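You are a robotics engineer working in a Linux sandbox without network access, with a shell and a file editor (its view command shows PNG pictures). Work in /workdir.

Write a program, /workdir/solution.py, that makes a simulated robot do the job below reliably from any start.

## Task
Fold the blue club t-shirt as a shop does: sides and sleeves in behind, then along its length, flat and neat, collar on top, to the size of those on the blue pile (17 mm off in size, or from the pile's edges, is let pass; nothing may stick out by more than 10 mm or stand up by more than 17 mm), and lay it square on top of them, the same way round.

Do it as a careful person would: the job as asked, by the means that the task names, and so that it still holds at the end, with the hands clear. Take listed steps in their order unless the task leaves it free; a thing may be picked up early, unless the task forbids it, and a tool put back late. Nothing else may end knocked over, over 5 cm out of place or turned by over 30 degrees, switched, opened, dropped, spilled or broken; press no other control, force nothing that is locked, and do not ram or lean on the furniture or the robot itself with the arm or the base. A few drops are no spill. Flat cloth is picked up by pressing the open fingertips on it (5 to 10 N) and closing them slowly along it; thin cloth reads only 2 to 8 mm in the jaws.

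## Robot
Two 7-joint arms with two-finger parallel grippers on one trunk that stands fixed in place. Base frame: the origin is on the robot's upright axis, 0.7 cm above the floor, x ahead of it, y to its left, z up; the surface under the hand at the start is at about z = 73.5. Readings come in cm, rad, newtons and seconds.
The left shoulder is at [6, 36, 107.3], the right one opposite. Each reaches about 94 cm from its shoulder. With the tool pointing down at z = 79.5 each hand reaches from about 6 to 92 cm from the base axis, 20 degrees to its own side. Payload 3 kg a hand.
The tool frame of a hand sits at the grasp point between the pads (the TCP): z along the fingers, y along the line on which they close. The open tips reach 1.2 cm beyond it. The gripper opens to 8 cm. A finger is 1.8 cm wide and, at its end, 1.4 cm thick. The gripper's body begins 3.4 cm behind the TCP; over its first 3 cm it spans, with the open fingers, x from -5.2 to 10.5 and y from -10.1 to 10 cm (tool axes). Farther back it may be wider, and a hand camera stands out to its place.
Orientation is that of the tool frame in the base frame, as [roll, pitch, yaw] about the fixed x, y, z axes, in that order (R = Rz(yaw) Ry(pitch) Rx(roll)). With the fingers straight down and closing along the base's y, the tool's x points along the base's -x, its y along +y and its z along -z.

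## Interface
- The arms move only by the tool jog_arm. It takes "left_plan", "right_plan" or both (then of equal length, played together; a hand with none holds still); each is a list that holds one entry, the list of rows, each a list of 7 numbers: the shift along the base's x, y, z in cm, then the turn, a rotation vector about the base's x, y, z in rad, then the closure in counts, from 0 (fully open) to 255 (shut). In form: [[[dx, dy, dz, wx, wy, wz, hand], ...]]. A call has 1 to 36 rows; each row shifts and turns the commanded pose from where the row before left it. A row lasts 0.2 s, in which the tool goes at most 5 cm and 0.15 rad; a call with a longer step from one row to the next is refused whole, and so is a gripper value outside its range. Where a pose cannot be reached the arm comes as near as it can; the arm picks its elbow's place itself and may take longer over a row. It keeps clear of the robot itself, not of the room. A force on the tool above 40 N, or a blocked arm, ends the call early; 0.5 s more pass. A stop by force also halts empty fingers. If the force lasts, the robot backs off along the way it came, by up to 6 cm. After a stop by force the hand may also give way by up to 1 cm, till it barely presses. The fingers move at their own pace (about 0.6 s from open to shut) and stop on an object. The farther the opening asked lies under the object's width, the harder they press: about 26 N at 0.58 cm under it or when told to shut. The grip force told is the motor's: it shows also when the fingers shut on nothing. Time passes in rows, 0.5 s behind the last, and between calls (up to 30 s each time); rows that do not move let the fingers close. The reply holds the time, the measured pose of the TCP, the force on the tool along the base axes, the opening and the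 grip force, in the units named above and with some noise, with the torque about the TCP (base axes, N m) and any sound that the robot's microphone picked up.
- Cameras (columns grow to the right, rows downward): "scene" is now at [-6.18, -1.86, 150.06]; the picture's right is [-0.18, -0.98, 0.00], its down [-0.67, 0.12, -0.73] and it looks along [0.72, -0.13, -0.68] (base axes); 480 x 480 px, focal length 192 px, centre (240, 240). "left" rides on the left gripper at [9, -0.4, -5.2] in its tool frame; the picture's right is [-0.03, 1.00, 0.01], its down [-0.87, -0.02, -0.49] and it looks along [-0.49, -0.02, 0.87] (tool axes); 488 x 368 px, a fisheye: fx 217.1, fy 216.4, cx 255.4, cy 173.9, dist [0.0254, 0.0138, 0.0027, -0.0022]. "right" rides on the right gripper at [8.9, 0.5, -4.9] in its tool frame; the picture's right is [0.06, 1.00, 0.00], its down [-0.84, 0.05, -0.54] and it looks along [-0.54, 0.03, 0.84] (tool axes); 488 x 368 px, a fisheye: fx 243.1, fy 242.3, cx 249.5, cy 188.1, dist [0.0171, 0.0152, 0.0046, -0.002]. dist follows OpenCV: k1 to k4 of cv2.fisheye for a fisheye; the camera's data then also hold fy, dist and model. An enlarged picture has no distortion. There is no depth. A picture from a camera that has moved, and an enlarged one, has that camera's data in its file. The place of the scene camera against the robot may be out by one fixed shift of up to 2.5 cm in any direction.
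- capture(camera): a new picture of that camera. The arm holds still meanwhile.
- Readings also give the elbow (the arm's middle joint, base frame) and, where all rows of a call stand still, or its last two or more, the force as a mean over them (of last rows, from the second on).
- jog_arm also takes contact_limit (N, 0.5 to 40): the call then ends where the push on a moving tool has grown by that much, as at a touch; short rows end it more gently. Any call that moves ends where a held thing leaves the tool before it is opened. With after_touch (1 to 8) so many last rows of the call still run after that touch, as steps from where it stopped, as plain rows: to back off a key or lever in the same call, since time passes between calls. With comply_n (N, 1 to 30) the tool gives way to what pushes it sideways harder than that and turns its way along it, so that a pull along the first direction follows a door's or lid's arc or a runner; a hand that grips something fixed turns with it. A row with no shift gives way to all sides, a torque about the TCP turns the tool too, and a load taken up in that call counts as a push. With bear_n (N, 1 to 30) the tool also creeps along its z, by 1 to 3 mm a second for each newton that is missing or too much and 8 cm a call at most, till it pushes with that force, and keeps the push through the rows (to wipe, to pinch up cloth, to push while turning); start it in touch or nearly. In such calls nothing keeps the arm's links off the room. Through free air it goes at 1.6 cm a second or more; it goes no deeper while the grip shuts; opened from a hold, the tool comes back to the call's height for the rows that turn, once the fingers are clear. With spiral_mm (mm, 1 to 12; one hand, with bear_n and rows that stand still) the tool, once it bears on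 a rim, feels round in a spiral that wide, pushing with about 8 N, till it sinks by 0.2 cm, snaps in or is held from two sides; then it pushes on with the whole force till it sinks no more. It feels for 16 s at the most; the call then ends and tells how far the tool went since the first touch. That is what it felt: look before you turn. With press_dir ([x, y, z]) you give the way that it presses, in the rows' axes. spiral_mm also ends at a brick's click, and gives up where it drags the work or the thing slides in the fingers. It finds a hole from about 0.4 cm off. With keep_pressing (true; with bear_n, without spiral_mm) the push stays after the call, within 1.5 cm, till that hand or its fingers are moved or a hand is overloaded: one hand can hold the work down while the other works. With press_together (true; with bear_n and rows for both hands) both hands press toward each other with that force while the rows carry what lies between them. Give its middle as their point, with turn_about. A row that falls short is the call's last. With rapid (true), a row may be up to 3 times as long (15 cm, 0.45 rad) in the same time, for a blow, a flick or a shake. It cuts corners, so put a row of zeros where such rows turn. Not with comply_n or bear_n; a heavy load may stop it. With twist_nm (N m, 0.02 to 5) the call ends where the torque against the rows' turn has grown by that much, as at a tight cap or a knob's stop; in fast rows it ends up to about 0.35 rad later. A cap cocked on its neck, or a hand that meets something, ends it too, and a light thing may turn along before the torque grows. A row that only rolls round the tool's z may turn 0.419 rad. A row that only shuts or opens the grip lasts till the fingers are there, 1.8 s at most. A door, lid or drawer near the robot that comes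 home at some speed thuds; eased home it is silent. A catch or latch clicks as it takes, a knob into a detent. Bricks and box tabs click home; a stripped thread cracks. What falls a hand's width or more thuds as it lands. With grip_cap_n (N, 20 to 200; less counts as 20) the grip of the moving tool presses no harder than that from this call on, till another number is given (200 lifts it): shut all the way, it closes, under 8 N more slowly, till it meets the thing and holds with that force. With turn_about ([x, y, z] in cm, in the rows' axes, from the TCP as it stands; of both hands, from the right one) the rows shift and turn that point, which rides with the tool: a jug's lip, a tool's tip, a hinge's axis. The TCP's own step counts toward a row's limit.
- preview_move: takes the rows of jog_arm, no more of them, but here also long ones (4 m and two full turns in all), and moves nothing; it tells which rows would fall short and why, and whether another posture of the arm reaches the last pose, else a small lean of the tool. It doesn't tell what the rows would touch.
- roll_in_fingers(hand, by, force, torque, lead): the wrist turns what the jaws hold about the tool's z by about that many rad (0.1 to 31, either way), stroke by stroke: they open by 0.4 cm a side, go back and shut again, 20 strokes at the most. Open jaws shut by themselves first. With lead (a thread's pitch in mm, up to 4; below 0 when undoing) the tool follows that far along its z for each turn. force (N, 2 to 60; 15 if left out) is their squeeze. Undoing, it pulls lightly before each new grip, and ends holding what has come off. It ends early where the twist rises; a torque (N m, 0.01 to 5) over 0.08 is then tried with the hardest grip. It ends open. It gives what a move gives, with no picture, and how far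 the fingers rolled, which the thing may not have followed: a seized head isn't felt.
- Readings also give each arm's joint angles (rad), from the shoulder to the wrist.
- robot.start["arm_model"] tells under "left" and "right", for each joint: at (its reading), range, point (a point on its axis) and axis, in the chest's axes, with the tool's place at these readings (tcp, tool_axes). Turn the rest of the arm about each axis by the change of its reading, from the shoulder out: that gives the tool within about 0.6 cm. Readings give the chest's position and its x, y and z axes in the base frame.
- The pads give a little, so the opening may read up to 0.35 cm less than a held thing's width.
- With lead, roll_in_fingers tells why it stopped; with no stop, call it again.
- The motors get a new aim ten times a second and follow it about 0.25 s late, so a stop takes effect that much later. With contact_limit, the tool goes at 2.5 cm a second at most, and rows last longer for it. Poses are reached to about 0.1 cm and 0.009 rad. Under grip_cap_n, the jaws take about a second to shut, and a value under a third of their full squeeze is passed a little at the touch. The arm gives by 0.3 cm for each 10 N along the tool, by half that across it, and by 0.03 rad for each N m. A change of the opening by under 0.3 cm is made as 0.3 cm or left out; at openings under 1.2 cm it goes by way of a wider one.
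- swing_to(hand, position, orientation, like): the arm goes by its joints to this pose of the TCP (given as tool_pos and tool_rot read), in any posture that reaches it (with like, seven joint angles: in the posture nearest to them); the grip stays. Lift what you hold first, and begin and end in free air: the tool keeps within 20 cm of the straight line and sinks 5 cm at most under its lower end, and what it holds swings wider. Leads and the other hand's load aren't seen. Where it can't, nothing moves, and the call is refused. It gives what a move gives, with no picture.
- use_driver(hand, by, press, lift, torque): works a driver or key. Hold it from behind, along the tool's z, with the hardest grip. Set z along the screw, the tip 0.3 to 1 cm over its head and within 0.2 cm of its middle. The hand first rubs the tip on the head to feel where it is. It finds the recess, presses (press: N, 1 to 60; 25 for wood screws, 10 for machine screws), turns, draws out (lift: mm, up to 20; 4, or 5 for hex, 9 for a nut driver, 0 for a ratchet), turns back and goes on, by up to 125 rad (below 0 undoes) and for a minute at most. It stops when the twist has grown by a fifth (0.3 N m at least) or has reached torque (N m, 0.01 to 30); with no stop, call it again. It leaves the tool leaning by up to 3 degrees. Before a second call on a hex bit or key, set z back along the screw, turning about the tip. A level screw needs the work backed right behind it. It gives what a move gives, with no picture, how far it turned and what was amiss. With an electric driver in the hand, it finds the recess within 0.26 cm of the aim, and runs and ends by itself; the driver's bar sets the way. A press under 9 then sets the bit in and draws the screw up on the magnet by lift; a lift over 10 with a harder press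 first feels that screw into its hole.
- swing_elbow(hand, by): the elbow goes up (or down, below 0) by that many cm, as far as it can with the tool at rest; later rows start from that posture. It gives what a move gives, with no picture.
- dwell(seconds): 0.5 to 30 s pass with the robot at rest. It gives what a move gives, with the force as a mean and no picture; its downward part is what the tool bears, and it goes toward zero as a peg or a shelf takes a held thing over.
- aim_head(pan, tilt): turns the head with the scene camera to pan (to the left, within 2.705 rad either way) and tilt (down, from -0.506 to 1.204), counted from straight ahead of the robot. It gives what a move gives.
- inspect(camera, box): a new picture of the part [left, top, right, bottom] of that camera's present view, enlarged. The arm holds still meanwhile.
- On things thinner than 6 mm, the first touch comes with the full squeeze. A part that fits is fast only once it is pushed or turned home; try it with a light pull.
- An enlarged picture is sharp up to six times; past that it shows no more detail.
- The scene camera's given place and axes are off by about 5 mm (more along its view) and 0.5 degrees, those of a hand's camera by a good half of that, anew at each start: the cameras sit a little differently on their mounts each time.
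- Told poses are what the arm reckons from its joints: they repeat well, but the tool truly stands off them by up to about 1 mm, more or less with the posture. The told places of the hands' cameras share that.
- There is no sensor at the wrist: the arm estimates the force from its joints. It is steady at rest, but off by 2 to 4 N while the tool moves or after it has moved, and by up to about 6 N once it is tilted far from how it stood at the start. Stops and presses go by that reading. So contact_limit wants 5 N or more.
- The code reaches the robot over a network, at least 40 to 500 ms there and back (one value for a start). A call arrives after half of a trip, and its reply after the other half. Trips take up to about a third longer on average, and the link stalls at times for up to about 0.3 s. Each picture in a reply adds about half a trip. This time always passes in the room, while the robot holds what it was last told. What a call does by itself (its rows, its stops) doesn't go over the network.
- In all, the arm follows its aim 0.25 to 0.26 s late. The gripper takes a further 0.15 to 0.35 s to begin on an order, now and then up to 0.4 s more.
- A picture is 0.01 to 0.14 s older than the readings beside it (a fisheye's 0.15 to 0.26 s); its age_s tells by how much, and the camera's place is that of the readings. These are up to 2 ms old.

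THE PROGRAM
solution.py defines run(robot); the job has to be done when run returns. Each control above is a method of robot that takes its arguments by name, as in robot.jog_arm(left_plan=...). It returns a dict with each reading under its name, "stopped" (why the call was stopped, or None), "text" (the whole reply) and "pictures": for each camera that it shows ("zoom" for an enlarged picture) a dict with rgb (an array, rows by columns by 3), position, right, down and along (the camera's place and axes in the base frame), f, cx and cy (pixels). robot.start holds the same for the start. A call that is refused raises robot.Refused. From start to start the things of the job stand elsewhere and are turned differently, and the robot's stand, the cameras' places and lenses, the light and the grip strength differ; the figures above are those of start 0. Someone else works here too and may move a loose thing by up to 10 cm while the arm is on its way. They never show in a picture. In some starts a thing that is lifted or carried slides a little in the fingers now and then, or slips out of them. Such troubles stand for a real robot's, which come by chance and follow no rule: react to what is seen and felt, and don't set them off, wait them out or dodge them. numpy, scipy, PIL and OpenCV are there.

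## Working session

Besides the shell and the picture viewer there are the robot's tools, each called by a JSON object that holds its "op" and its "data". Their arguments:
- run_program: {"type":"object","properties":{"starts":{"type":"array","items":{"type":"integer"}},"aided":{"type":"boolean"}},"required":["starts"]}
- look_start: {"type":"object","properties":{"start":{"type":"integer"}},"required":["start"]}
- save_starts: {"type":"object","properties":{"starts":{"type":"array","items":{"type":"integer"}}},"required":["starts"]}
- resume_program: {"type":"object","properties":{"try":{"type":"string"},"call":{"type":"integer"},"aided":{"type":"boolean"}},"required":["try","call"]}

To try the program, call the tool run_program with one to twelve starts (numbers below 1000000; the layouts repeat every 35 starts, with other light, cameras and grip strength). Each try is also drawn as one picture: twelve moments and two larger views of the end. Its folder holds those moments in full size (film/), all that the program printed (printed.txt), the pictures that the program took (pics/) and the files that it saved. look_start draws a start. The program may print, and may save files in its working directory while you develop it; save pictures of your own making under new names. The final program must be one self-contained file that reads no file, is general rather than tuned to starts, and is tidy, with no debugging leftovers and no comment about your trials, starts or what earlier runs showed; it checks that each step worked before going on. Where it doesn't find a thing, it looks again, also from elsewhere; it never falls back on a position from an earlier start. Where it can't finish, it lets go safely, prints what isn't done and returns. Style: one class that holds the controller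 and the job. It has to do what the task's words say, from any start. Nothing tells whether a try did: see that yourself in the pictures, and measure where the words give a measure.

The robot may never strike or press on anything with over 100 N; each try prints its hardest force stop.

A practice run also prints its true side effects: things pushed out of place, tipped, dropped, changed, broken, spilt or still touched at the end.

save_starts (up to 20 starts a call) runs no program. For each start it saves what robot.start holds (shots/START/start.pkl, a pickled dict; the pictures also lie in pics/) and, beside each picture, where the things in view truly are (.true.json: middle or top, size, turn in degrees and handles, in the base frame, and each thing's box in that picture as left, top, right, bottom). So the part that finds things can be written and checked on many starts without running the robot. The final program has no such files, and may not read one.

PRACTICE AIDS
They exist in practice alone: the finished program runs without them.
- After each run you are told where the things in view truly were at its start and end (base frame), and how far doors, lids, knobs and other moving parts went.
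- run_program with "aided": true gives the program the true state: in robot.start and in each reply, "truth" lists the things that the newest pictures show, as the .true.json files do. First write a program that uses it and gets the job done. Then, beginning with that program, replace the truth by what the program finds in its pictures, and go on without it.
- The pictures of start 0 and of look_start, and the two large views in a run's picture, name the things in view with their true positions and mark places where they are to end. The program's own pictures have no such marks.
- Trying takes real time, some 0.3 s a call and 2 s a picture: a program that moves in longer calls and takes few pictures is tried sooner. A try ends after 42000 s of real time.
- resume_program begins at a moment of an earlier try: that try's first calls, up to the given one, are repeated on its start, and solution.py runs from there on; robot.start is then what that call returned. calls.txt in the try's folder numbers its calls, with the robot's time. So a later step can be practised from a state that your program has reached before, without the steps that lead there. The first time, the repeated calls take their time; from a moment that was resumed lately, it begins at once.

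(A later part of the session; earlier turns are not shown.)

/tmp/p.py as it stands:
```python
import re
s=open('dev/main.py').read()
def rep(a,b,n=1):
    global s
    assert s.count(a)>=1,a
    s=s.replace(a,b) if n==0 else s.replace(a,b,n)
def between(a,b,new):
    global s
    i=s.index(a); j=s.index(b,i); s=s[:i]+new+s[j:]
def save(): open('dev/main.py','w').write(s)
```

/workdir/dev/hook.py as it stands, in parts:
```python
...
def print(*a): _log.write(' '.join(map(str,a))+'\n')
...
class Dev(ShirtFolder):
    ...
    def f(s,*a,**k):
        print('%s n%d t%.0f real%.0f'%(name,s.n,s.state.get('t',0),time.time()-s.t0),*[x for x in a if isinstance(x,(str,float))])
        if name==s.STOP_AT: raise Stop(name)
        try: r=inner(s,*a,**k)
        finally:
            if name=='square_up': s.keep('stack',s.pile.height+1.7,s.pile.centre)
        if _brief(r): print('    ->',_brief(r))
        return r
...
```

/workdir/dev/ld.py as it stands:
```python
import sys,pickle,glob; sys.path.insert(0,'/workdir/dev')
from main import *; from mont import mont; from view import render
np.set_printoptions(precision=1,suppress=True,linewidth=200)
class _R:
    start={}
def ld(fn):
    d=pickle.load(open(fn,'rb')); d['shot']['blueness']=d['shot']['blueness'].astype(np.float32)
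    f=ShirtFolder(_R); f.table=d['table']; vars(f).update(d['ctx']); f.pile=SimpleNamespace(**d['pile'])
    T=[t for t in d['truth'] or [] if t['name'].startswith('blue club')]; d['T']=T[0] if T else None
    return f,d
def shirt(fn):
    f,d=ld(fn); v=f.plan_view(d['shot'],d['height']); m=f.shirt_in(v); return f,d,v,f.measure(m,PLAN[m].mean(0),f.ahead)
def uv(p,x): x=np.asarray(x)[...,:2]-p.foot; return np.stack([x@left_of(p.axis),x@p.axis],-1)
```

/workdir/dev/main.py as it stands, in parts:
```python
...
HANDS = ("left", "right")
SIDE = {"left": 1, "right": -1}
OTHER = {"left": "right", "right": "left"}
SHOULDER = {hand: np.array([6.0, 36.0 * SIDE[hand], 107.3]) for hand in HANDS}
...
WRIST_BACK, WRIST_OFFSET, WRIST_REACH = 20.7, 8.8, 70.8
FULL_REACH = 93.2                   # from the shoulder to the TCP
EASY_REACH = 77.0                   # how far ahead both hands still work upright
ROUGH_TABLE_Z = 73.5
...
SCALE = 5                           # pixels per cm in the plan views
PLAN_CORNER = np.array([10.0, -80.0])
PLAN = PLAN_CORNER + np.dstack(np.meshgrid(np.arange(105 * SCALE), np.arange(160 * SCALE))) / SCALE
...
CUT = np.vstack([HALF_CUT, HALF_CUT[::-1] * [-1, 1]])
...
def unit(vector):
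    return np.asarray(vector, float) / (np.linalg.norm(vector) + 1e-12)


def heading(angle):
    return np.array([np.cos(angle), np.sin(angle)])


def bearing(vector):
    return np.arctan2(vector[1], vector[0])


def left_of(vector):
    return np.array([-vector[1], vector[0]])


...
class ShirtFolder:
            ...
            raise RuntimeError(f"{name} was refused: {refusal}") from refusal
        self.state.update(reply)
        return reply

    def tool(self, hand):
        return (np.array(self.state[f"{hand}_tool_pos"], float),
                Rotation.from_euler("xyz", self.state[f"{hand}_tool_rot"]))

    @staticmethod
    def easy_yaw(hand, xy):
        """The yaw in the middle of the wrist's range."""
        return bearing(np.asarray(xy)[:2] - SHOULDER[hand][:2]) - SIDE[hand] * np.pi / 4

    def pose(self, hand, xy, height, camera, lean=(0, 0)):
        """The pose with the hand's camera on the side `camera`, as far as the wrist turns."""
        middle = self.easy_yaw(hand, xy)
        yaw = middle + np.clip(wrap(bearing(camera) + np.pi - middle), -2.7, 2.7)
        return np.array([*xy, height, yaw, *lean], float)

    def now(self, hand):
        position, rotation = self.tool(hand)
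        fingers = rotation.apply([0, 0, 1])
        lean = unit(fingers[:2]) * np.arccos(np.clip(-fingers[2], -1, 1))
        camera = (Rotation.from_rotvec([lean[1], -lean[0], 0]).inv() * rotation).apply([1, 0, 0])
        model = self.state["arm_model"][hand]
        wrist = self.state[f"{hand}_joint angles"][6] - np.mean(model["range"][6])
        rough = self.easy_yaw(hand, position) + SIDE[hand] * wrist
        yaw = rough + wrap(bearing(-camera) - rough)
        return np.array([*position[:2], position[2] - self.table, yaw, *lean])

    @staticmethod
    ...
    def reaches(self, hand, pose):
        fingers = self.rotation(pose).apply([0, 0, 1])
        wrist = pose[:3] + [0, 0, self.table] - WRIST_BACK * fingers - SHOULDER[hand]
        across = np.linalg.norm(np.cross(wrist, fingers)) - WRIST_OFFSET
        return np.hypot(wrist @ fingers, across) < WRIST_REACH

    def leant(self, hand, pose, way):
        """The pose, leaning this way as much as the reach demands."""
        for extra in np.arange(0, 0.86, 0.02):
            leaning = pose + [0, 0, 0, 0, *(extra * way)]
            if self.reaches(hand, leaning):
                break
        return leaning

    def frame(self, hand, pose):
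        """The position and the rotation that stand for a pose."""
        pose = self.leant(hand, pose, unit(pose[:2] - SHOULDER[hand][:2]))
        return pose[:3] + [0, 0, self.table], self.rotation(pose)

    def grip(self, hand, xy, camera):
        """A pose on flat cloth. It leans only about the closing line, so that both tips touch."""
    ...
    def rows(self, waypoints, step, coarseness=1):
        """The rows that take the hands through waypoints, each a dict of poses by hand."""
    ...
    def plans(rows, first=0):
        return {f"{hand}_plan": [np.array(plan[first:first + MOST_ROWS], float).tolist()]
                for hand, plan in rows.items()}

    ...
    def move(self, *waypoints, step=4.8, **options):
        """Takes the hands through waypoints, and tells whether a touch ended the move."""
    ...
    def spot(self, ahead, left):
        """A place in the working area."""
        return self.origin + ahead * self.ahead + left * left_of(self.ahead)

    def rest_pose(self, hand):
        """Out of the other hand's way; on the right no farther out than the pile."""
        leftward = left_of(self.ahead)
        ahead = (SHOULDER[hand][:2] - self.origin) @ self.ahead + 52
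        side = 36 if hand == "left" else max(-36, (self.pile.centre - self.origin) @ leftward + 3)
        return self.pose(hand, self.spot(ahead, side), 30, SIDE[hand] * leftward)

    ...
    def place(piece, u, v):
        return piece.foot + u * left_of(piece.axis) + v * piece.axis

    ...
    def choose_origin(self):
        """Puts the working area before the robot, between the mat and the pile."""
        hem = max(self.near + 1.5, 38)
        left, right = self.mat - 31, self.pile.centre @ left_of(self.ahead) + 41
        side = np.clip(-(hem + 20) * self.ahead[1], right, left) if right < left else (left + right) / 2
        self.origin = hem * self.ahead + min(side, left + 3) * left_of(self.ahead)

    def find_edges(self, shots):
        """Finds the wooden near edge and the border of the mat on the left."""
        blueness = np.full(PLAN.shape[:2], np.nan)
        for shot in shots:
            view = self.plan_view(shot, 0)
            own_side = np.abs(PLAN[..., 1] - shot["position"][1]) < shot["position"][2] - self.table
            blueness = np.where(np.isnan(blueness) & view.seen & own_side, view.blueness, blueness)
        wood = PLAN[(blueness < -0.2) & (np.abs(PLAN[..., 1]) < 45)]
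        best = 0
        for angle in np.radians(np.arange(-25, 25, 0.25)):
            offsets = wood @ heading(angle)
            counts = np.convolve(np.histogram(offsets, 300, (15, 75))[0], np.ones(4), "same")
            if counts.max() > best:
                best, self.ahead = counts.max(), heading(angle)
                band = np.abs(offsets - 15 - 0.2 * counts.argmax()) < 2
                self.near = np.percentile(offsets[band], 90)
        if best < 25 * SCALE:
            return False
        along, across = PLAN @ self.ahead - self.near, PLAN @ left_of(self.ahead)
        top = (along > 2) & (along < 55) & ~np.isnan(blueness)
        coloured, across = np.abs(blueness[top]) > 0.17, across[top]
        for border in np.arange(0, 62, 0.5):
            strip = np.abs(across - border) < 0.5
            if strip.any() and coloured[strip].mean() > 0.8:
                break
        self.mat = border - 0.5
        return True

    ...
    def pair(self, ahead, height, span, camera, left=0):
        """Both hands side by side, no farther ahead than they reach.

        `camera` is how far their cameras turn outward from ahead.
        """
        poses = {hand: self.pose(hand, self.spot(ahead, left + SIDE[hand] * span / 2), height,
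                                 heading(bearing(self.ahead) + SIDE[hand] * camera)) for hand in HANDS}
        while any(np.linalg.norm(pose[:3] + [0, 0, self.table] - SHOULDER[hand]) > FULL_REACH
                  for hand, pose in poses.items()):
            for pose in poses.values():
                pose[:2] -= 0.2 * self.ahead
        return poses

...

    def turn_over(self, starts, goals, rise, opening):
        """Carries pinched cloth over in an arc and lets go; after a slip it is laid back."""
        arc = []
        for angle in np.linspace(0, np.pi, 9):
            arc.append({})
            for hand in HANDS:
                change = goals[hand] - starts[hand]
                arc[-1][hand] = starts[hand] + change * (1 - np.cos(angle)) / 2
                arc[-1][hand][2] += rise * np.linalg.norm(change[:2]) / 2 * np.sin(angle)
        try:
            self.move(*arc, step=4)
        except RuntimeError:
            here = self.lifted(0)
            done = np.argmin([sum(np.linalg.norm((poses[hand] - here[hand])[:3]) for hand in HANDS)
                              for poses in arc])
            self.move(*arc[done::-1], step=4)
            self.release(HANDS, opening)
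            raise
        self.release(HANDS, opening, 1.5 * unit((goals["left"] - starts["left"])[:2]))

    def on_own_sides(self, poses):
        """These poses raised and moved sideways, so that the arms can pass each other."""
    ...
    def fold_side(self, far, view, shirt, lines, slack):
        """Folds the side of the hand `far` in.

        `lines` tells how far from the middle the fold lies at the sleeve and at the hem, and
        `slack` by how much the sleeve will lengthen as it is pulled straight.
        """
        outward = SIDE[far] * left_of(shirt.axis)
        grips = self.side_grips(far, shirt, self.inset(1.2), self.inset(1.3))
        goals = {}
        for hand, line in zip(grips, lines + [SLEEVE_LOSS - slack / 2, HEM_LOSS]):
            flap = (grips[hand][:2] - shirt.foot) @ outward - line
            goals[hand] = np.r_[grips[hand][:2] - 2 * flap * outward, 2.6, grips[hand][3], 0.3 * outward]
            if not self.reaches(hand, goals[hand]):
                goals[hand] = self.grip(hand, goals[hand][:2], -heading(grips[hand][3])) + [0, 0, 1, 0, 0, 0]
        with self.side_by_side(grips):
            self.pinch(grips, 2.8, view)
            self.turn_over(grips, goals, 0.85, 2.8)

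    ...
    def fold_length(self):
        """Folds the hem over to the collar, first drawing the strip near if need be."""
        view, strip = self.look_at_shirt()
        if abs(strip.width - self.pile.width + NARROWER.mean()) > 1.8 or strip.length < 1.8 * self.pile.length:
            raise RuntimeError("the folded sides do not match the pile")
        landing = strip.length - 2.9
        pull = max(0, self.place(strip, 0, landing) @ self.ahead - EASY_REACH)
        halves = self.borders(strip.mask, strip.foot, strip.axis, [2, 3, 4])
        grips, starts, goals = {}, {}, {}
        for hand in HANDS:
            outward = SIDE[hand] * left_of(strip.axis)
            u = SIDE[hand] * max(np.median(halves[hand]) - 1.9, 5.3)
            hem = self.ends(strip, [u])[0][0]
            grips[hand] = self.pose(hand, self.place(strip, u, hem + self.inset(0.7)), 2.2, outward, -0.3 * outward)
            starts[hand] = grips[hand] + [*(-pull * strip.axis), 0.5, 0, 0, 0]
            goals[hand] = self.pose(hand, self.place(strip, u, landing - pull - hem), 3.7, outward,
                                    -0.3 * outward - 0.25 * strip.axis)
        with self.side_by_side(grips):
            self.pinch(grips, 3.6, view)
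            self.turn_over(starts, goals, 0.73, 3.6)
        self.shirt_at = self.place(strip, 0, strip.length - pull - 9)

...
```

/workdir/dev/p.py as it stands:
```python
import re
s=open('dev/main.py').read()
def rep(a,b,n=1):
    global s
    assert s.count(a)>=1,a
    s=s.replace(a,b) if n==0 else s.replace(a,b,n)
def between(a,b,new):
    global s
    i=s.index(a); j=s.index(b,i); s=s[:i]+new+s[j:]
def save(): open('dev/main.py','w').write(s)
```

```bash
cd /workdir && python3 - <<'E'
exec(open('dev/p.py').read())
between('    def turn_over(','        try:\n            self.move(*arc','''    @staticmethod
    def arc(starts, goals, rise):
        """Waypoints on half an ellipse; with a rise of 1 it is half a circle."""
        arc = []
        for angle in np.linspace(0, np.pi, 9):
            arc.append({})
            for hand in HANDS:
                change = goals[hand] - starts[hand]
                arc[-1][hand] = starts[hand] + change * (1 - np.cos(angle)) / 2
                arc[-1][hand][2] += rise * np.linalg.norm(change[:2]) / 2 * np.sin(angle)
        return arc

    def turn_over(self, arc, opening):
        """Carries pinched cloth over and lets go; after a slip it is laid back."""
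''')
rep('''1.5 * unit((goals["left"] - starts["left"])[:2]))''','''1.5 * unit((arc[-1]["left"] - arc[0]["left"])[:2]))''')
rep('self.turn_over(grips, goals, 0.85, 2.8)','self.turn_over(self.arc(grips, goals, 0.85), 2.8)')
rep('self.turn_over(starts, goals, 0.73, 3.6)','self.turn_over(self.arc(starts, goals, 0.73), 3.6)')
between('        while any(np.linalg.norm(pose[:3]','            for pose in poses.values()','''        while not all(self.reaches(hand, self.leant(hand, pose)) for hand, pose in poses.items()):
''')
between('    def leant(','        for extra in','''    def leant(self, hand, pose, way=None):
        """The pose, leaning as much as the reach demands: outward, unless a way is given."""
        way = unit(pose[:2] - SHOULDER[hand][:2]) if way is None else way
''')
rep('pose = self.leant(hand, pose, unit(pose[:2] - SHOULDER[hand][:2]))','pose = self.leant(hand, pose)')
rep('FULL_REACH = 93.2                   # from the shoulder to the TCP\n','')
between('        hem = max(self.near + 1.5, 38)','    def find_edges','''        pile, leftward = self.pile, left_of(self.ahead)
        pile_edge = pile.centre @ leftward + (abs(pile.axis @ leftward) * pile.length
                                              + abs(pile.axis @ self.ahead) * pile.width) / 2
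        hem = max(self.near + 1.5, 38)
        side = max(min(-(hem + 20) * self.ahead[1], self.mat - 31), pile_edge + 28)
        self.origin = hem * self.ahead + min(side, self.mat - 28) * leftward

''')
save()
E
python3 dev/tab.py | python3 -c "
import sys,re
L=[]
for l in sys.stdin:
    m=re.match(r'(\d+) yaw (\S+) near (\S+) .* mat (\S+) n\d+ \| pile a (\S+) b (\S+)',l); s,y,n,mt,a,b=map(float,m.groups())
    if s==2: a,b=27,-55
    if s==13: mt=46
    if s==32: mt=46
    if s==17: y=13.8
    L.append((int(s),y,n+.7,mt,a,b))
print('LAY=',L)" > dev/lay.py
cat > /tmp/study.py <<'E'
def study(d):
    first=True
    def feas(*w):
        nonlocal first
        r=d.robot.preview_move(**d.plans(d.rows(w,4.8,6)))
        t=r['text']
        if first: print(t); first=False
        if 'short by' not in t: return '.'
        import re
        m=re.search(r'(left|right) hand would fall short: rows? (\d+).*?\(row \d+: ([^;]*);',t)
        return '%s%s%s'%(m.group(1)[0],m.group(2),'M' if 'meet' in m.group(3) else 'S' if 'stretch' in m.group(3) else '['+m.group(3)+']')
    for s,y,n,mt,a,b in LAY:
        d.table=74; d.ahead=heading(np.radians(y)); d.near=n; d.mat=mt
        d.pile=SimpleNamespace(centre=(n+a)*d.ahead+b*left_of(d.ahead),axis=heading(np.radians(y+20)),length=22,width=18.3)
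        d.choose_origin(); out='%2d y%3.0f n%.0f o%s '%(s,y,n,d.origin)
        xy=d.spot(18,0); camera=heading(bearing(xy-SHOULDER['right'][:2])-0.6)
        look={'right':d.pose('right',xy-6.3*camera,41,camera,.4*camera),'left':d.rest_pose('left')}
        for far in ('right','left'):
            out+=' | '+far[0]
            for ang in (-4,4):
                ax=heading(np.radians(y+ang)); sh=SimpleNamespace(axis=ax,foot=d.spot(22,0)-21.5*ax); sd=SIDE[far]; near=OTHER[far]; outward=sd*left_of(ax)
                grips={far:d.grip(far,d.place(sh,24*sd,33),ax),near:d.grip(near,d.place(sh,15.2*sd,1),-ax)}
                res=[]
                for farlean,stoop in ((.3,0),(0,0),(.3,.35),(0,.35),(0,.7),(-.3,.7)):
                    goals={}
                    for hand,line in zip(grips,(10.8,8.7)):
                        flap=(grips[hand][:2]-sh.foot)@outward-line
                        goals[hand]=np.r_[grips[hand][:2]-2*flap*outward,2.6,grips[hand][3],(farlean*outward if hand==far else .3*outward+stoop*ax)]
                        if not d.reaches(hand,goals[hand]): goals[hand]=d.grip(hand,goals[hand][:2],-heading(grips[hand][3]))+[0,0,1,0,0,0]
                    up=lambda P,z:{h:p+[0,0,z,0,0,0] for h,p in P.items()}
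                    res.append(feas(look,d.on_own_sides(grips),up(grips,9),*d.arc(grips,goals,.85),up(goals,10),d.on_own_sides(goals)))
                    if res==['.']: break
                out+=' '+','.join(res)
        print(out)
def run(robot):
    d=Dev(robot)
    try: study(d)
    except Exception: print(traceback.format_exc())
E
cat dev/main.py dev/hook.py dev/lay.py /tmp/study.py > solution.py
```

```text
(no output)
```

{"op": "run_program", "data": {"starts": [5]}}

```text
start 5: the program ran to its end; ended at 16 s after 175 calls; force stops 0; side effects: none; picture: runs/032_start5/film.png
truly, at the start (base frame, cm): blue club t-shirt middle [68.2, 0.5, 77.0], its own corners (two of the hem, then the upper outer ends) [[69.6, -0.8, 74.5], [68.8, 5.8, 74.5], [68.2, 10.0, 74.9], [71.3, -8.8, 74.5]], the middle of its top edge [72.8, 11.1, 74.5], 24% lying open; folded club t-shirt middle [68.6, -34.6, 77.4]; folded club t-shirt middle [67.9, -34.9, 75.4]; blue washer tub middle [58.9, 45.2, 76.4], turned -71.0 degrees; red spare spool middle [64.5, 48.3, 76.3], turned -97.0 degrees; pink leader spool middle [73.0, 45.7, 76.3], turned -104.0 degrees
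truly, at the end (base frame, cm): blue club t-shirt middle [68.2, 0.5, 77.0], its own corners (two of the hem, then the upper outer ends) [[69.6, -0.8, 74.5], [68.8, 5.8, 74.5], [68.2, 10.0, 74.9], [71.3, -8.8, 74.5]], the middle of its top edge [72.8, 11.1, 74.5], 24% lying open; folded club t-shirt middle [68.6, -34.6, 77.4]; folded club t-shirt middle [67.9, -34.9, 75.4]; blue washer tub middle [58.9, 45.2, 76.4], turned -71.0 degrees; red spare spool middle [64.5, 48.3, 76.3], turned -97.0 degrees; pink leader spool middle [73.0, 45.7, 76.3], turned -104.0 degrees
```

```bash
cd /workdir && cat $(ls -d runs/* | tail -1)/log.txt | cut -c1-220
```

```text
every row is in reach
 0 y -2 n43 o[44.4  4.8]  | r . . | l . .
 1 y -9 n35 o[39.  3.]  | r . . | l . .
 2 y 12 n47 o[50.1 -3.8]  | r l8M,l8M,l8M,l8M,l8M,l8M l8M,l8M,l8M,l8M,l8M,l8M | l . .
 3 y  3 n27 o[37.6  9.3]  | r . . | l . .
 4 y  6 n27 o[37.1 10.3]  | r . . | l . .
 5 y -4 n47 o[48.8  7. ]  | r . . | l . .
 6 y -6 n33 o[39.5 12.3]  | r . . | l . .
 7 y-14 n35 o[40.3  4.4]  | r . . | l . .
 8 y -2 n44 o[45.4  5.8]  | r . . | l . .
 9 y -6 n35 o[39.5 12.3]  | r . . | l . .
10 y 14 n39 o[42.6 -4.8]  | r . l8M,l8M,l8M,l8M,l8M,l8M | l . .
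11 y  4 n31 o[38.5 -5.3]  | r . l18M,.,.,.,.,. | l . .
12 y  4 n26 o[37.6  7. ]  | r . . | l . .
13 y -7 n35 o[38.6  2.4]  | r . . | l . .
14 y  4 n31 o[37.3 11. ]  | r . . | l . .
15 y  0 n33 o[38.   8.4]  | r . . | l . .
16 y  6 n31 o[37.9  3.3]  | r . . | l . .
17 y 14 n34 o[35.4 15.2]  | r . . | l . .
18 y -8 n31 o[38.8  2.7]  | r . . | l . .
19 y -6 n25 o[38.4  2.1]  | r . . | l . .
20 y -4 n30 o[38.2  1.7]  | r . . | l . .
21 y 10 n41 o[42.9 -0.2]  | r . . | l . .
22 y 11 n29 o[36.5 11.5]  | r . . | l . .
23 y -6 n29 o[39.  8.]  | r . . | l . .
24 y -6 n37 o[38.9  4.3]  | r . . | l . .
25 y -2 n46 o[47.5  7.7]  | r . l17M,l17M,.,.,.,. | l . .
26 y-14 n35 o[39.  -0.5]  | r . . | l . .
27 y 11 n33 o[35.7 15.5]  | r . . | l . .
28 y  5 n37 o[37.5  9.7]  | r . . | l . .
29 y-10 n35 o[40.1  8.5]  | r . . | l . .
30 y -4 n47 o[48.5  2. ]  | r . . | l . .
31 y-14 n45 o[48.2  2.4]  | r . . | l l12M,l12M,l12M,l12M,l12M,l12M .
32 y  2 n25 o[37.5 13.7]  | r . . | l . .
33 y  8 n31 o[38.7 -2.3]  | r . . | l . .
34 y 14 n45 o[47.4  0.9]  | r . l18M,l18M,l8M,l8M,l8M,l8M | l . .
```

```bash
cd /workdir && python3 - <<'E'
s=open('/tmp/study.py').read()
i=s.index("        for far in ('right','left'):"); j=s.index('def run(robot)')
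s=s[:i]+'''        if s not in (2,10,11,25,31,34,21,30,5,33): continue
        print(out)
        for far in ('right','left'):
            for ang,off in ((0,0),(6,0),(6,3),(6,-3)):
                ax=heading(np.radians(y-SIDE[far]*ang)); sh=SimpleNamespace(axis=ax,foot=d.spot(22,off)-21.5*ax); sd=SIDE[far]; near=OTHER[far]; outward=sd*left_of(ax)
                res=[]
                for cam,lean,endlean,farlean in ((-ax,0*ax,.3,.3),(-ax,.35*ax,.3,0),(-ax,.65*ax,.3,0),(ax,.35*ax,.3,0),(ax,.6*ax,.3,0),(ax,.6*ax,.3,.3),(unit(ax+outward),.55*unit(ax+outward),0,0),(unit(ax+outward),.55*unit(ax+outward),0,.3),(-outward,.35*outward,0,.3),(-unit(ax+outward),.35*unit(ax+outward),0,.3)):
                    grips={far:d.grip(far,d.place(sh,24*sd,33),ax),near:d.pose(near,d.place(sh,15.2*sd,1),1.8,cam,lean)}
                    goals={}
                    for hand,line in zip(grips,(10.8,8.7)):
                        flap=(grips[hand][:2]-sh.foot)@outward-line
                        goals[hand]=np.r_[grips[hand][:2]-2*flap*outward,2.6,grips[hand][3],(farlean*outward if hand==far else endlean*outward+lean)]
                        if not d.reaches(hand,goals[hand]): goals[hand]=d.grip(hand,goals[hand][:2],-heading(grips[hand][3]))+[0,0,1,0,0,0]
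                    up=lambda P,z:{h:p+[0,0,z,0,0,0] for h,p in P.items()}
                    def own(P):
                        Q=d.on_own_sides(P)
                        for h in Q: Q[h][4:]=P[h][4:]
                        return Q
                    res.append(feas(look,own(grips),up(grips,9),*d.arc(grips,goals,.85),up(goals,8.5),own(goals)))
                if set(res)!={'.'}: print('   ',far[0],ang,'%2d'%off,*['%-5s'%r for r in res])
'''+s[j:]
open('/tmp/study2.py','w').write(s)
E
cat dev/main.py dev/hook.py dev/lay.py /tmp/study2.py > solution.py
```

```text
(no output)
```

{"op": "run_program", "data": {"starts": [5], "aided": true}}

```text
start 5: the program ran to its end; ended at 72 s after 800 calls; force stops 0; side effects: none; picture: runs/033_start5/film.png
truly, at the start (base frame, cm): blue club t-shirt middle [68.2, 0.5, 77.0], its own corners (two of the hem, then the upper outer ends) [[69.6, -0.8, 74.5], [68.8, 5.8, 74.5], [68.2, 10.0, 74.9], [71.3, -8.8, 74.5]], the middle of its top edge [72.8, 11.1, 74.5], 24% lying open; folded club t-shirt middle [68.6, -34.6, 77.4]; folded club t-shirt middle [67.9, -34.9, 75.4]; blue washer tub middle [58.9, 45.2, 76.4], turned -71.0 degrees; red spare spool middle [64.5, 48.3, 76.3], turned -97.0 degrees; pink leader spool middle [73.0, 45.7, 76.3], turned -104.0 degrees
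truly, at the end (base frame, cm): blue club t-shirt middle [68.2, 0.5, 77.0], its own corners (two of the hem, then the upper outer ends) [[69.6, -0.8, 74.5], [68.8, 5.8, 74.5], [68.2, 10.0, 74.9], [71.3, -8.8, 74.5]], the middle of its top edge [72.8, 11.1, 74.5], 24% lying open; folded club t-shirt middle [68.6, -34.6, 77.4]; folded club t-shirt middle [67.9, -34.9, 75.4]; blue washer tub middle [58.9, 45.2, 76.4], turned -71.0 degrees; red spare spool middle [64.5, 48.3, 76.3], turned -97.0 degrees; pink leader spool middle [73.0, 45.7, 76.3], turned -104.0 degrees
```

```bash
cd /workdir && cat $(ls -d runs/* | tail -1)/log.txt | cut -c1-220
```

```text
 2 y 12 n47 o[50.1 -3.8] 
left hand would fall short: row 18 (row 18: the arm would meet the other arm; short by 6.4 cm and 0.0 rad; another posture of the arm reaches the last pose)
right hand would fall short: row 17, 18 (row 17: the arm would meet the other arm; short by 1.1 cm and 0.0 rad; another posture of the arm reaches the last pose)
    r 0  0 l18M  .     .     l19M  l19M  l19M  l20M  l20M  l18M  .    
    r 6  0 l8M   l9M   .     l8M   l19M  l19M  .     .     l14M  r17M 
    r 6  3 l8M   l19M  l19M  l18M  l18M  l18M  l19M  l19M  l13M  l18M 
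    r 6 -3 l8M   r10M  .     l8M   .     .     .     .     l18M  r17M 
 5 y -4 n47 o[48.8  7. ] 
    r 0  0 .     .     .     l17M  .     .     .     .     l16M  .    
    r 6  0 .     .     .     .     .     .     l16M  l16M  r17M  .    
    r 6  3 l18M  l19M  l19M  l18M  l18M  l18M  r18[joint 2 at its end (1 is at the shoulder)] r18[joint 2 at its end (1 is at the shoulder)] r17M  r17S 
    r 6 -3 .     .     .     l17M  .     .     .     .     l18M  .    
    l 6 -3 .     .     .     .     .     .     .     .     l18M  .    
10 y 14 n39 o[42.6 -4.8] 
    r 6  0 l8M   l9M   l9M   l8M   l8M   l8M   .     .     l18M  .    
    r 6  3 l8M   l9M   l9M   l8M   l8M   l8M   .     .     l18M  .    
    r 6 -3 l8M   l9M   l9M   l8M   l8M   l8M   .     .     .     .    
11 y  4 n31 o[38.5 -5.3] 
    r 6  0 l18M  .     .     .     .     .     .     .     .     .    
    r 6  3 l18M  .     .     .     .     .     .     .     .     .    
21 y 10 n41 o[42.9 -0.2] 
    r 6  0 .     l9M   .     l8M   .     .     .     .     l18M  .    
    r 6  3 l16M  .     .     .     .     .     .     .     l17M  .    
    r 6 -3 l8M   l9M   .     l8M   l8M   l8M   .     .     l18M  .    
    l 6  3 .     .     .     .     .     .     r8[joint 1, 2 at its end (1 is at the shoulder)] r8[joint 1, 2 at its end (1 is at the shoulder)] .     .    
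25 y -2 n46 o[47.5  7.7] 
    r 0  0 .     .     .     l17M  .     .     l18M  l18M  l16M  .    
    r 6  0 .     .     .     .     .     .     l16M  l16M  r17M  .    
    r 6  3 r17S  l19M  l19M  l18M  l18M  l18M  r18[joint 2 at its end (1 is at the shoulder)] r18[joint 2 at its end (1 is at the shoulder)] r17[joint 2 at its end (1 is at the shoulder)] r17M 
    r 6 -3 .     .     .     .     .     .     .     .     l18M  .    
30 y -4 n47 o[48.5  2. ] 
    r 6  3 .     .     .     .     .     .     l20M  l20M  l18M  .    
    r 6 -3 .     .     .     .     .     .     .     .     l19M  .    
    l 6  0 .     .     .     .     .     .     .     .     l18M  .    
    l 6  3 .     .     .     .     .     .     .     .     r20M  .    
    l 6 -3 .     .     .     .     .     .     .     .     l17M  .    
31 y-14 n45 o[48.2  2.4] 
    l 0  0 .     .     .     r19M  .     .     .     .     l17M  .    
    l 6  0 l12M  .     .     l19M  r19M  r19M  .     .     l17M  .    
    l 6  3 l12M  .     .     .     .     .     .     .     l18M  .    
    l 6 -3 l12M  .     .     l16M  l16M  l16M  l19M  l19M  l16M  l19M 
33 y  8 n31 o[38.7 -2.3] 
    r 6 -3 l18M  .     .     .     .     .     .     .     l18M  .    
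    l 6  3 .     .     .     .     .     .     r9[joint 1, 2 at its end (1 is at the shoulder)] r9[joint 1, 2 at its end (1 is at the shoulder)] .     .    
34 y 14 n45 o[47.4  0.9] 
    r 0  0 l18M  .     .     l18M  l19M  l19M  l20M  l20M  l18M  .    
    r 6  0 l8M   .     .     l18M  l18M  l18M  l20M  l20M  l18M  l18M 
    r 6  3 l8M   l19M  l19M  l15M  l18M  l18M  l19M  l19M  l18M  l18M 
    r 6 -3 l8M   l9M   .     l8M   l19M  l19M  l20M  l20M  l18M  .    
```

```bash
cd /workdir && python3 - <<'E'
s=open('/tmp/study2.py').read()
s=s.replace("((-ax,0*ax,.3,.3),(-ax,.35*ax,.3,0),(-ax,.65*ax,.3,0),(ax,.35*ax,.3,0),(ax,.6*ax,.3,0),(ax,.6*ax,.3,.3),(unit(ax+outward),.55*unit(ax+outward),0,0),(unit(ax+outward),.55*unit(ax+outward),0,.3),(-outward,.35*outward,0,.3),(-unit(ax+outward),.35*unit(ax+outward),0,.3))",
"((-ax,0*ax,.3,.3),(-ax,0*ax,.3,0),(-unit(ax+outward),.35*unit(ax+outward),0,.3),(-unit(ax+outward),.35*unit(ax+outward),0,0),(-unit(ax+outward),.35*unit(ax+outward),.15,0),(unit(ax+outward),.55*unit(ax+outward),0,0),(-ax,.35*ax,.3,0))")
s=s.replace("res.append(feas(look,own(grips),up(grips,9),*d.arc(grips,goals,.85),up(goals,8.5),own(goals)))",
"res.append(feas(look,own(grips),{far:up(grips,9)[far],near:up(grips,3)[near]},*d.arc(grips,goals,.85),up(goals,4),{far:up(goals,10)[far],near:np.r_[own(goals)[near][:2],9,own(goals)[near][3:]]},own(goals)))")
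s=s.replace("return '%s%s%s'%(m.group(1)[0],m.group(2),","return '%s%s%s'%(m.group(1)[0],int(m.group(2))-len(d.rows(w,4.8,6)['left'])+11,")
s=s.replace("'['+m.group(3)+']'","'J'").replace("first=True","first=False")
open('/tmp/study3.py','w').write(s)
E
cat dev/main.py dev/hook.py dev/lay.py /tmp/study3.py > solution.py
```

```text
(no output)
```

{"op": "run_program", "data": {"starts": [5], "aided": true}}

```text
start 5: the program ran to its end; ended at 50 s after 560 calls; force stops 0; side effects: none; picture: runs/034_start5/film.png
truly, at the start (base frame, cm): blue club t-shirt middle [68.2, 0.5, 77.0], its own corners (two of the hem, then the upper outer ends) [[69.6, -0.8, 74.5], [68.8, 5.8, 74.5], [68.2, 10.0, 74.9], [71.3, -8.8, 74.5]], the middle of its top edge [72.8, 11.1, 74.5], 24% lying open; folded club t-shirt middle [68.6, -34.6, 77.4]; folded club t-shirt middle [67.9, -34.9, 75.4]; blue washer tub middle [58.9, 45.2, 76.4], turned -71.0 degrees; red spare spool middle [64.5, 48.3, 76.3], turned -97.0 degrees; pink leader spool middle [73.0, 45.7, 76.3], turned -104.0 degrees
truly, at the end (base frame, cm): blue club t-shirt middle [68.2, 0.5, 77.0], its own corners (two of the hem, then the upper outer ends) [[69.6, -0.8, 74.5], [68.8, 5.8, 74.5], [68.2, 10.0, 74.9], [71.3, -8.8, 74.5]], the middle of its top edge [72.8, 11.1, 74.5], 24% lying open; folded club t-shirt middle [68.6, -34.6, 77.4]; folded club t-shirt middle [67.9, -34.9, 75.4]; blue washer tub middle [58.9, 45.2, 76.4], turned -71.0 degrees; red spare spool middle [64.5, 48.3, 76.3], turned -97.0 degrees; pink leader spool middle [73.0, 45.7, 76.3], turned -104.0 degrees
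```

```bash
cd /workdir && cat $(ls -d runs/* | tail -1)/log.txt | cut -c1-220
```

```text
 2 y 12 n47 o[50.1 -3.8] 
    r 0  0 l9M   l9M   .     .     .     l10M  .    
    r 6  0 l-1M  l-1M  r8M   r8M   .     l10M  .    
    r 6  3 l-1M  l-1M  l9M   l9M   l9M   l9M   l9M  
    r 6 -3 l-1M  l-1M  r8M   r8M   .     .     r0M  
 5 y -4 n47 o[48.8  7. ] 
    r 6  0 .     .     .     .     .     l6M   .    
    r 6  3 l9M   l9M   r8S   r8S   r8J   r8J   l9M  
10 y 14 n39 o[42.6 -4.8] 
    r 6  3 l8M   l8M   .     .     .     .     .    
11 y  4 n31 o[38.5 -5.3] 
    r 6  3 l10M  .     .     .     .     .     .    
21 y 10 n41 o[42.9 -0.2] 
    r 6  3 l7M   l7M   .     .     .     .     .    
    r 6 -3 l8M   l8M   .     .     .     .     .    
    l 6  3 .     .     .     .     .     r-1J  .    
25 y -2 n46 o[47.5  7.7] 
    r 0  0 .     .     .     .     .     l8M   .    
    r 6  0 .     .     .     .     .     l6M   .    
    r 6  3 l9M   l9M   r8M   r8M   r8M   r8J   l9M  
30 y -4 n47 o[48.5  2. ] 
    r 6  3 .     .     .     .     .     l10M  .    
31 y-14 n45 o[48.2  2.4] 
    l 0  0 .     .     .     .     .     r10M  .    
    l 6  0 r-1M  r-1M  .     .     .     r10M  .    
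    l 6  3 l0M   l0M   .     .     .     .     .    
    l 6 -3 l0J   l0J   l8M   l8M   r10M  r10M  .    
33 y  8 n31 o[38.7 -2.3] 
    r 6 -3 l10M  .     .     .     .     .     .    
    l 6  3 .     .     .     .     .     r-1J  .    
34 y 14 n45 o[47.4  0.9] 
    r 0  0 l9M   l9M   .     .     .     l10M  .    
    r 6  0 l-1M  l-1M  l9M   l9M   l10M  l10M  .    
    r 6  3 l0M   l0M   r8J   r8J   r7M   l9M   l9M  
    r 6 -3 l-1M  l-1M  .     .     .     l10M  .    
```

```bash
cd /workdir && for s in 2 17 5; do echo == $s; grep ">" runs/031_start$s/log.txt | grep -v "stopped in row.*asked" | sed 's/out of reach, approached as far as the arm can//' | cut -c1-130 | tail -4; done; grep -n -A14 "lay_by_hem" runs/031_start17/log.txt | sed -n 48,70p | sed 's/out of reach, approached as far as the arm can//' | cut -c1-150; tail -3 runs/031_start2/arm.txt | cut -c1-220;  tail -3 runs/031_start17/arm.txt | cut -c1-220
```

```text
== 2
      > 259 jog_arm left hand : row 1 (row 1: the arm would meet the other arm; short by 1.0 cm and 0.0 rad)
      > 261 jog_arm left hand : row 1 (row 1: the arm would meet the other arm; short by 1.4 cm and 0.0 rad)
      > 263 jog_arm left hand : row 1 (row 1: the arm would meet the other arm; short by 2.3 cm and 0.0 rad)
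      > 265 jog_arm left hand : row 1 (row 1: the arm would meet the other arm; short by 0.5 cm and 0.0 rad)
== 17
      > 220 jog_arm right hand : row 6 (row 6: the arm would meet the other arm; short by 0.4 cm and 0.017 rad)
      > 222 jog_arm left hand : row 2 (row 2: the arm would meet the other arm; short by 1.0 cm and 0.0 rad)
      > 224 jog_arm left hand : row 1 (row 1: the arm would meet the other arm; short by 3.1 cm and 0.0 rad)
      > 226 jog_arm left hand : row 2 (row 2: the arm would meet the other arm; short by 3.5 cm and 0.0 rad)
== 5
      > 218 jog_arm left hand : row 6 (row 6: the arm would meet the other arm; short by 1.2 cm and 0.0 rad)
      > 224 jog_arm left hand : row 6 (row 6: the arm would meet the other arm; short by 1.1 cm and 0.0 rad)
      > 226 jog_arm left hand : row 2 (row 2: the arm would meet the other arm; short by 3.5 cm and 0.0 rad)
      > 228 jog_arm left hand : row 2 (row 2: the arm would meet the other arm; short by 3.5 cm and 0.0 rad)
74-    look 175 c[64.2 22.1] a22.6 L23.2 W38.9 area 915 flat/sl 0 1.185 1.129 off 2.9 open 0.62 top 4.5
75-    fit 0.90 axis 86 crease 6 hem 2 sleeves 1
76:lay_by_hem n175 t491 real2891
77-      > 177 jog_arm left hand : row 6 (row 6: the arm would meet the other arm; short by 2.2 cm and 0.0 rad)
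78-    MISS {'left': 3.31, 'right': 3.33}
79-    pinch 177 diff 0.00 l [53.1 11.3 11.5] lean0.00 F-0 w3.31 r [75.   4.9 11.2] lean0.11 F1 w3.33 dt 2.5
80-Spreading goes on after a setback: a pose was out of reach.
81-    look 181 c[64.1 22. ] a23.3 L23.3 W39.0 area 914 flat/sl 0 1.185 1.126 off 3.0 open 0.62 top 4.5
82-    fit 0.89 axis 86 crease 6 hem 2 sleeves 1
83:lay_by_hem n181 t508 real2904
84-      > 183 jog_arm left hand : row 6 (row 6: the arm would meet the other arm; short by 2.0 cm and 0.0 rad)
85-    MISS {'left': 3.31, 'right': 3.33}
86-    pinch 183 diff 0.00 l [53.1 11.3 11.4] lean0.00 F-0 w3.31 r [75.   4.8 11.2] lean0.11 F0 w3.33 dt 3.2
87-Spreading goes on after a setback: a pose was out of reach.
88-    look 187 c[64.1 22.1] a22.9 L23.3 W38.9 area 914 flat/sl 0 1.183 1.126 off 3.0 open 0.62 top 4.5
89-    fit 0.89 axis 86 crease 6 hem 2 sleeves 1
90:lay_by_hem n187 t527 real2917
91-      > 189 jog_arm left hand : row 6 (row 6: the arm would meet the other arm; short by 1.5 cm and 0.0 rad)
92-    MISS {'left': 3.31, 'right': 3.33}
93-    pinch 189 diff 0.00 l [53.2 10.8 11.4] lean0.00 F-0 w3.31 r [75.1  4.9 11.3] lean0.11 F1 w3.33 dt 2.5
94-Spreading goes on after a setback: a pose was out of reach.
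95-    look 193 c[64.2 22.2] a21.8 L23.2 W38.9 area 915 flat/sl 0 1.184 1.135 off 2.8 open 0.62 top 4.5
96-    fit 0.90 axis 86 crease 6 hem 2 sleeves 1
263 jog_a t668.7 wall 52 [50.7 -4.  16.   0.2 -0.   0. ] e[ 19.  22. 133.] q[ 0.9  0.4 -0.2  2.   0.1  0.7  0.8] | [81.2 -7.6 20.3  3.3  0.1  0. ] e[ 35. -25. 118.] q[ 0.4  1.  -0.   0.9  0.   1.1 -3. ]
264 jog_a t669.5 wall 52 [50.7 -4.  16.   0.2 -0.   0. ] e[ 19.  22. 133.] q[ 0.9  0.4 -0.2  2.   0.1  0.7  0.8] | [81.2 -7.7 20.3  3.3  0.1  0. ] e[ 35. -25. 119.] q[ 0.4  1.  -0.   0.9  0.   1.1 -3. ]
265 jog_a t670.5 wall 52 [50.7 -4.1 19.5  0.2 -0.   0. ] e[ 18.  23. 135.] q[ 0.9  0.3 -0.2  2.   0.1  0.8  0.9] | [81.2 -7.7 24.3  3.3  0.1  0. ] e[ 34. -25. 119.] q[ 0.4  0.9 -0.   0.9 -0.   1.2 -3. ]
224 jog_a t637.0 wall 24 [52.9 12.3 20.   1.3 -0.  -0. ] e[ 17.  33. 138.] q[-0.1  0.1  0.6  2.3 -0.1  0.8  1.9] | [75.   4.9 24.   2.9  0.1 -0. ] e[ 32. -20. 120.] q[ 0.5  0.9  0.   0.9 -0.1  1.2 -2.3]
225 jog_a t638.1 wall 24 [52.9 12.4 20.   1.3 -0.  -0. ] e[ 17.  33. 138.] q[-0.1  0.1  0.6  2.3 -0.1  0.8  1.9] | [75.   4.9 24.   2.9  0.1 -0. ] e[ 32. -20. 120.] q[ 0.5  0.9  0.   0.9 -0.1  1.2 -2.3]
226 jog_a t640.6 wall 23 [52.9 12.3 25.   1.3 -0.  -0. ] e[ 15.  33. 139.] q[-0.7  0.1  1.2  2.2 -0.1  0.9  1.9] | [75.1  4.8 32.6  2.9  0.2  0. ] e[ 31. -22. 122.] q[ 0.5  0.8  0.1  0.8 -0.2  1.3 -2.3]
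```

```bash
cd /workdir && cat > dev/t11.py <<'E'
exec(open('dev/ld.py').read())
from multiprocessing import Pool
def one(fn):
    try: f,d,v,s=shirt(fn)
    except Exception as e: return None
    T=d['T']
    if T is None or s.mask.sum()<800*25: return None
    corners=np.array([f.place(s,u,vv+s.length-CUT[:,1].max()) for u,vv in CUT])
    cut=cv2.fillPoly(np.zeros(s.mask.shape,np.uint8),[np.int32((corners-PLAN_CORNER)*SCALE)],1)>0
    on=PLAN@f.ahead>f.near
    iou=(cut&s.mask&on).sum()/((cut|s.mask)&on).sum()
    c=np.array(T['own_corners'])[:,:2]; ax=np.array(T['neck'][:2])-c[:2].mean(0)
    good=ax@f.ahead>28 and np.linalg.norm(c[0]-c[1])>24
    return iou,good,fn[5:],s.length,s.width,T['lies_open'],s.foot@f.ahead-f.near
R=[r for r in Pool(8).map(one,sorted(glob.glob('runs/0[23]*/v*shirt.pkl')+glob.glob('runs/019*/v*shirt.pkl'))) if r]
print(len(R),sum(r[1] for r in R))
for r in sorted([r for r in R if r[1]])[:10]+sorted([r for r in R if not r[1]])[-8:]: print('%.2f %s %s L%.1f W%.1f open %.2f over %.1f'%r)
E
python3 dev/t11.py; nproc
```

```text
218 149
0.70 True 031_start17/v10_shirt.pkl L32.7 W31.6 open 0.71 over 14.5
0.72 True 031_start18/v34_shirt.pkl L33.1 W31.3 open 0.72 over 16.8
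0.87 True 031_start23/v05_shirt.pkl L40.3 W31.2 open 0.86 over 10.5
0.88 True 031_start6/v05_shirt.pkl L41.2 W31.2 open 0.83 over 5.0
0.89 True 021_start3/v05_shirt.pkl L42.8 W30.2 open 0.87 over 10.9
0.89 True 031_start18/v05_shirt.pkl L42.0 W31.0 open 0.87 over 6.7
0.89 True 021_start3/v06_shirt.pkl L42.7 W30.2 open 0.87 over 11.2
0.89 True 031_start2/v08_shirt.pkl L37.2 W30.1 open 0.74 over -0.8
0.90 True 031_start23/v13_shirt.pkl L42.3 W31.2 open 0.91 over 11.1
0.90 True 031_start23/v06_shirt.pkl L42.6 W31.3 open 0.89 over 10.9
0.73 False 021_start3/v10_shirt.pkl L42.7 W24.8 open 0.74 over 9.4
0.74 False 021_start0/v11_shirt.pkl L44.3 W24.4 open 0.72 over 0.8
0.74 False 021_start19/v15_shirt.pkl L44.1 W24.4 open 0.72 over 11.8
0.75 False 021_start19/v16_shirt.pkl L44.1 W24.6 open 0.74 over 11.6
0.76 False 031_start19/v10_shirt.pkl L43.7 W24.5 open 0.73 over 12.9
0.76 False 021_start6/v16_shirt.pkl L43.5 W24.8 open 0.74 over 2.1
0.76 False 031_start6/v10_shirt.pkl L43.3 W24.5 open 0.74 over 2.7
0.77 False 025_start0/v04_shirt.pkl L44.1 W25.0 open 0.75 over 0.7
2
```

```bash
cd /workdir && for s in 19 6 31; do sed -n '/^carry_to_pile/,$p' runs/031_start$s/log.txt | grep -v truth | cut -c1-190; done
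```

```text
carry_to_pile n124 t283 real1438
    pile 126 c[ 53.5 -42. ] a-59.1 L22.0 W18.3 h3.68 e[ 53.5 -40.3] ea-58.8
    look 128 c[70.  -1.5] a1.9 L21.9 W17.8 area 357 flat/sl 0 0.647 0.662 off 3.2 open 0.24 top 4.3
    pinch 133 diff 0.08 r [62.6 -1.7  2.2] lean0.22 F9 w1.09 dt 15.6
    over: emblem moved [-1.1 -0.7] hang [16.6 14.7 14.9]
touch_stack n138 t317 real1820
    -> 6.300000000000011
pat_flat n141 t324 real1882 6.300000000000011
square_up n143 t337 real2035 6.300000000000011
      ! elbow to wall 9 144
      swing 145 right [ 0.9 -0.7 -0.9  2.6 -1.   1.  -1.7]
    stack 146 off [ 0.6 -0.9] emb [ 1.1 -0.4] ang 4.6 L22.6 W17.8 top 7.2
    stack 151 off [ 0.5 -0.7] emb [ 0.8 -0. ] ang 2.1 L22.7 W17.7 top 7.2
    stack 156 off [ 0.5 -0.7] emb [ 0.8 -0. ] ang 2.3 L22.7 W17.7 top 7.2
    stack 161 off [ 0.5 -0.7] emb [ 0.8 -0. ] ang 2.2 L22.7 W17.7 top 7.2
    stack 166 off [ 0.5 -0.7] emb [ 0.9 -0. ] ang 2.1 L22.7 W17.7 top 7.2
    stack 171 off [ 0.5 -0.7] emb [ 0.8 -0. ] ang 1.9 L22.8 W17.7 top 7.2
The shirt lies folded on the pile.
let_go n171 t419 real2313
end n174 t424 real2316
carry_to_pile n124 t304 real1496
    pile 126 c[ 65.1 -30.6] a-31.5 L21.9 W18.3 h3.76 e[ 64.2 -29.1] ea-31.3
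    look 128 c[69.7  9.3] a-0.8 L21.4 W18.4 area 381 flat/sl 0 0.663 0.676 off 2.3 open 0.26 top 4.0
      > 133 jog_arm stopped in row 1 (right hand): the force on the tool passed its limit at 40 N (the readings are from after the stop); the commanded pose is now the measured one
    pinch 133 diff 0.03 r [62.4  9.4  2. ] lean0.21 F-1 w4.42 dt 13.3
    over: emblem moved [-0.1 -0.3] hang [17.8 17.1 16. ]
touch_stack n138 t335 real1807
    -> 6.219999999999999
pat_flat n141 t342 real1873 6.219999999999999
square_up n143 t355 real2022 6.219999999999999
    stack 145 off [ 0.  -0.4] emb [-0.4  0.3] ang -2.8 L22.4 W18.6 top 6.9
The shirt lies folded on the pile.
let_go n145 t360 real2029
end n148 t367 real2032
carry_to_pile n147 t357 real1704
    pile 149 c[ 59.8 -44.5] a70.6 L22.0 W18.3 h2.97 e[ 58.6 -45.6] ea70.6
    look 151 c[70.  -4.2] a2.1 L21.0 W17.4 area 343 flat/sl 0 0.690 0.694 off 4.5 open 0.24 top 4.6
    pinch 156 diff 0.01 r [62.9 -4.4  2.2] lean0.23 F4 w1.09 dt 9.5
    over: emblem moved [ 0.  -0.4] hang [18.  15.3 17. ]
touch_stack n161 t384 real2042
    -> 5.840000000000003
pat_flat n164 t391 real2104 5.840000000000003
square_up n166 t404 real2257 5.840000000000003
    stack 168 off [ 0.1 -0.3] emb [-0.4  0.8] ang 4.6 L22.9 W17.1 top 7.2
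    stack 173 off [ 0.2 -0.2] emb [-0.3  0.8] ang 1.4 L22.8 W17.2 top 7.1
The shirt lies folded on the pile.
let_go n173 t414 real2311
end n176 t420 real2314
```

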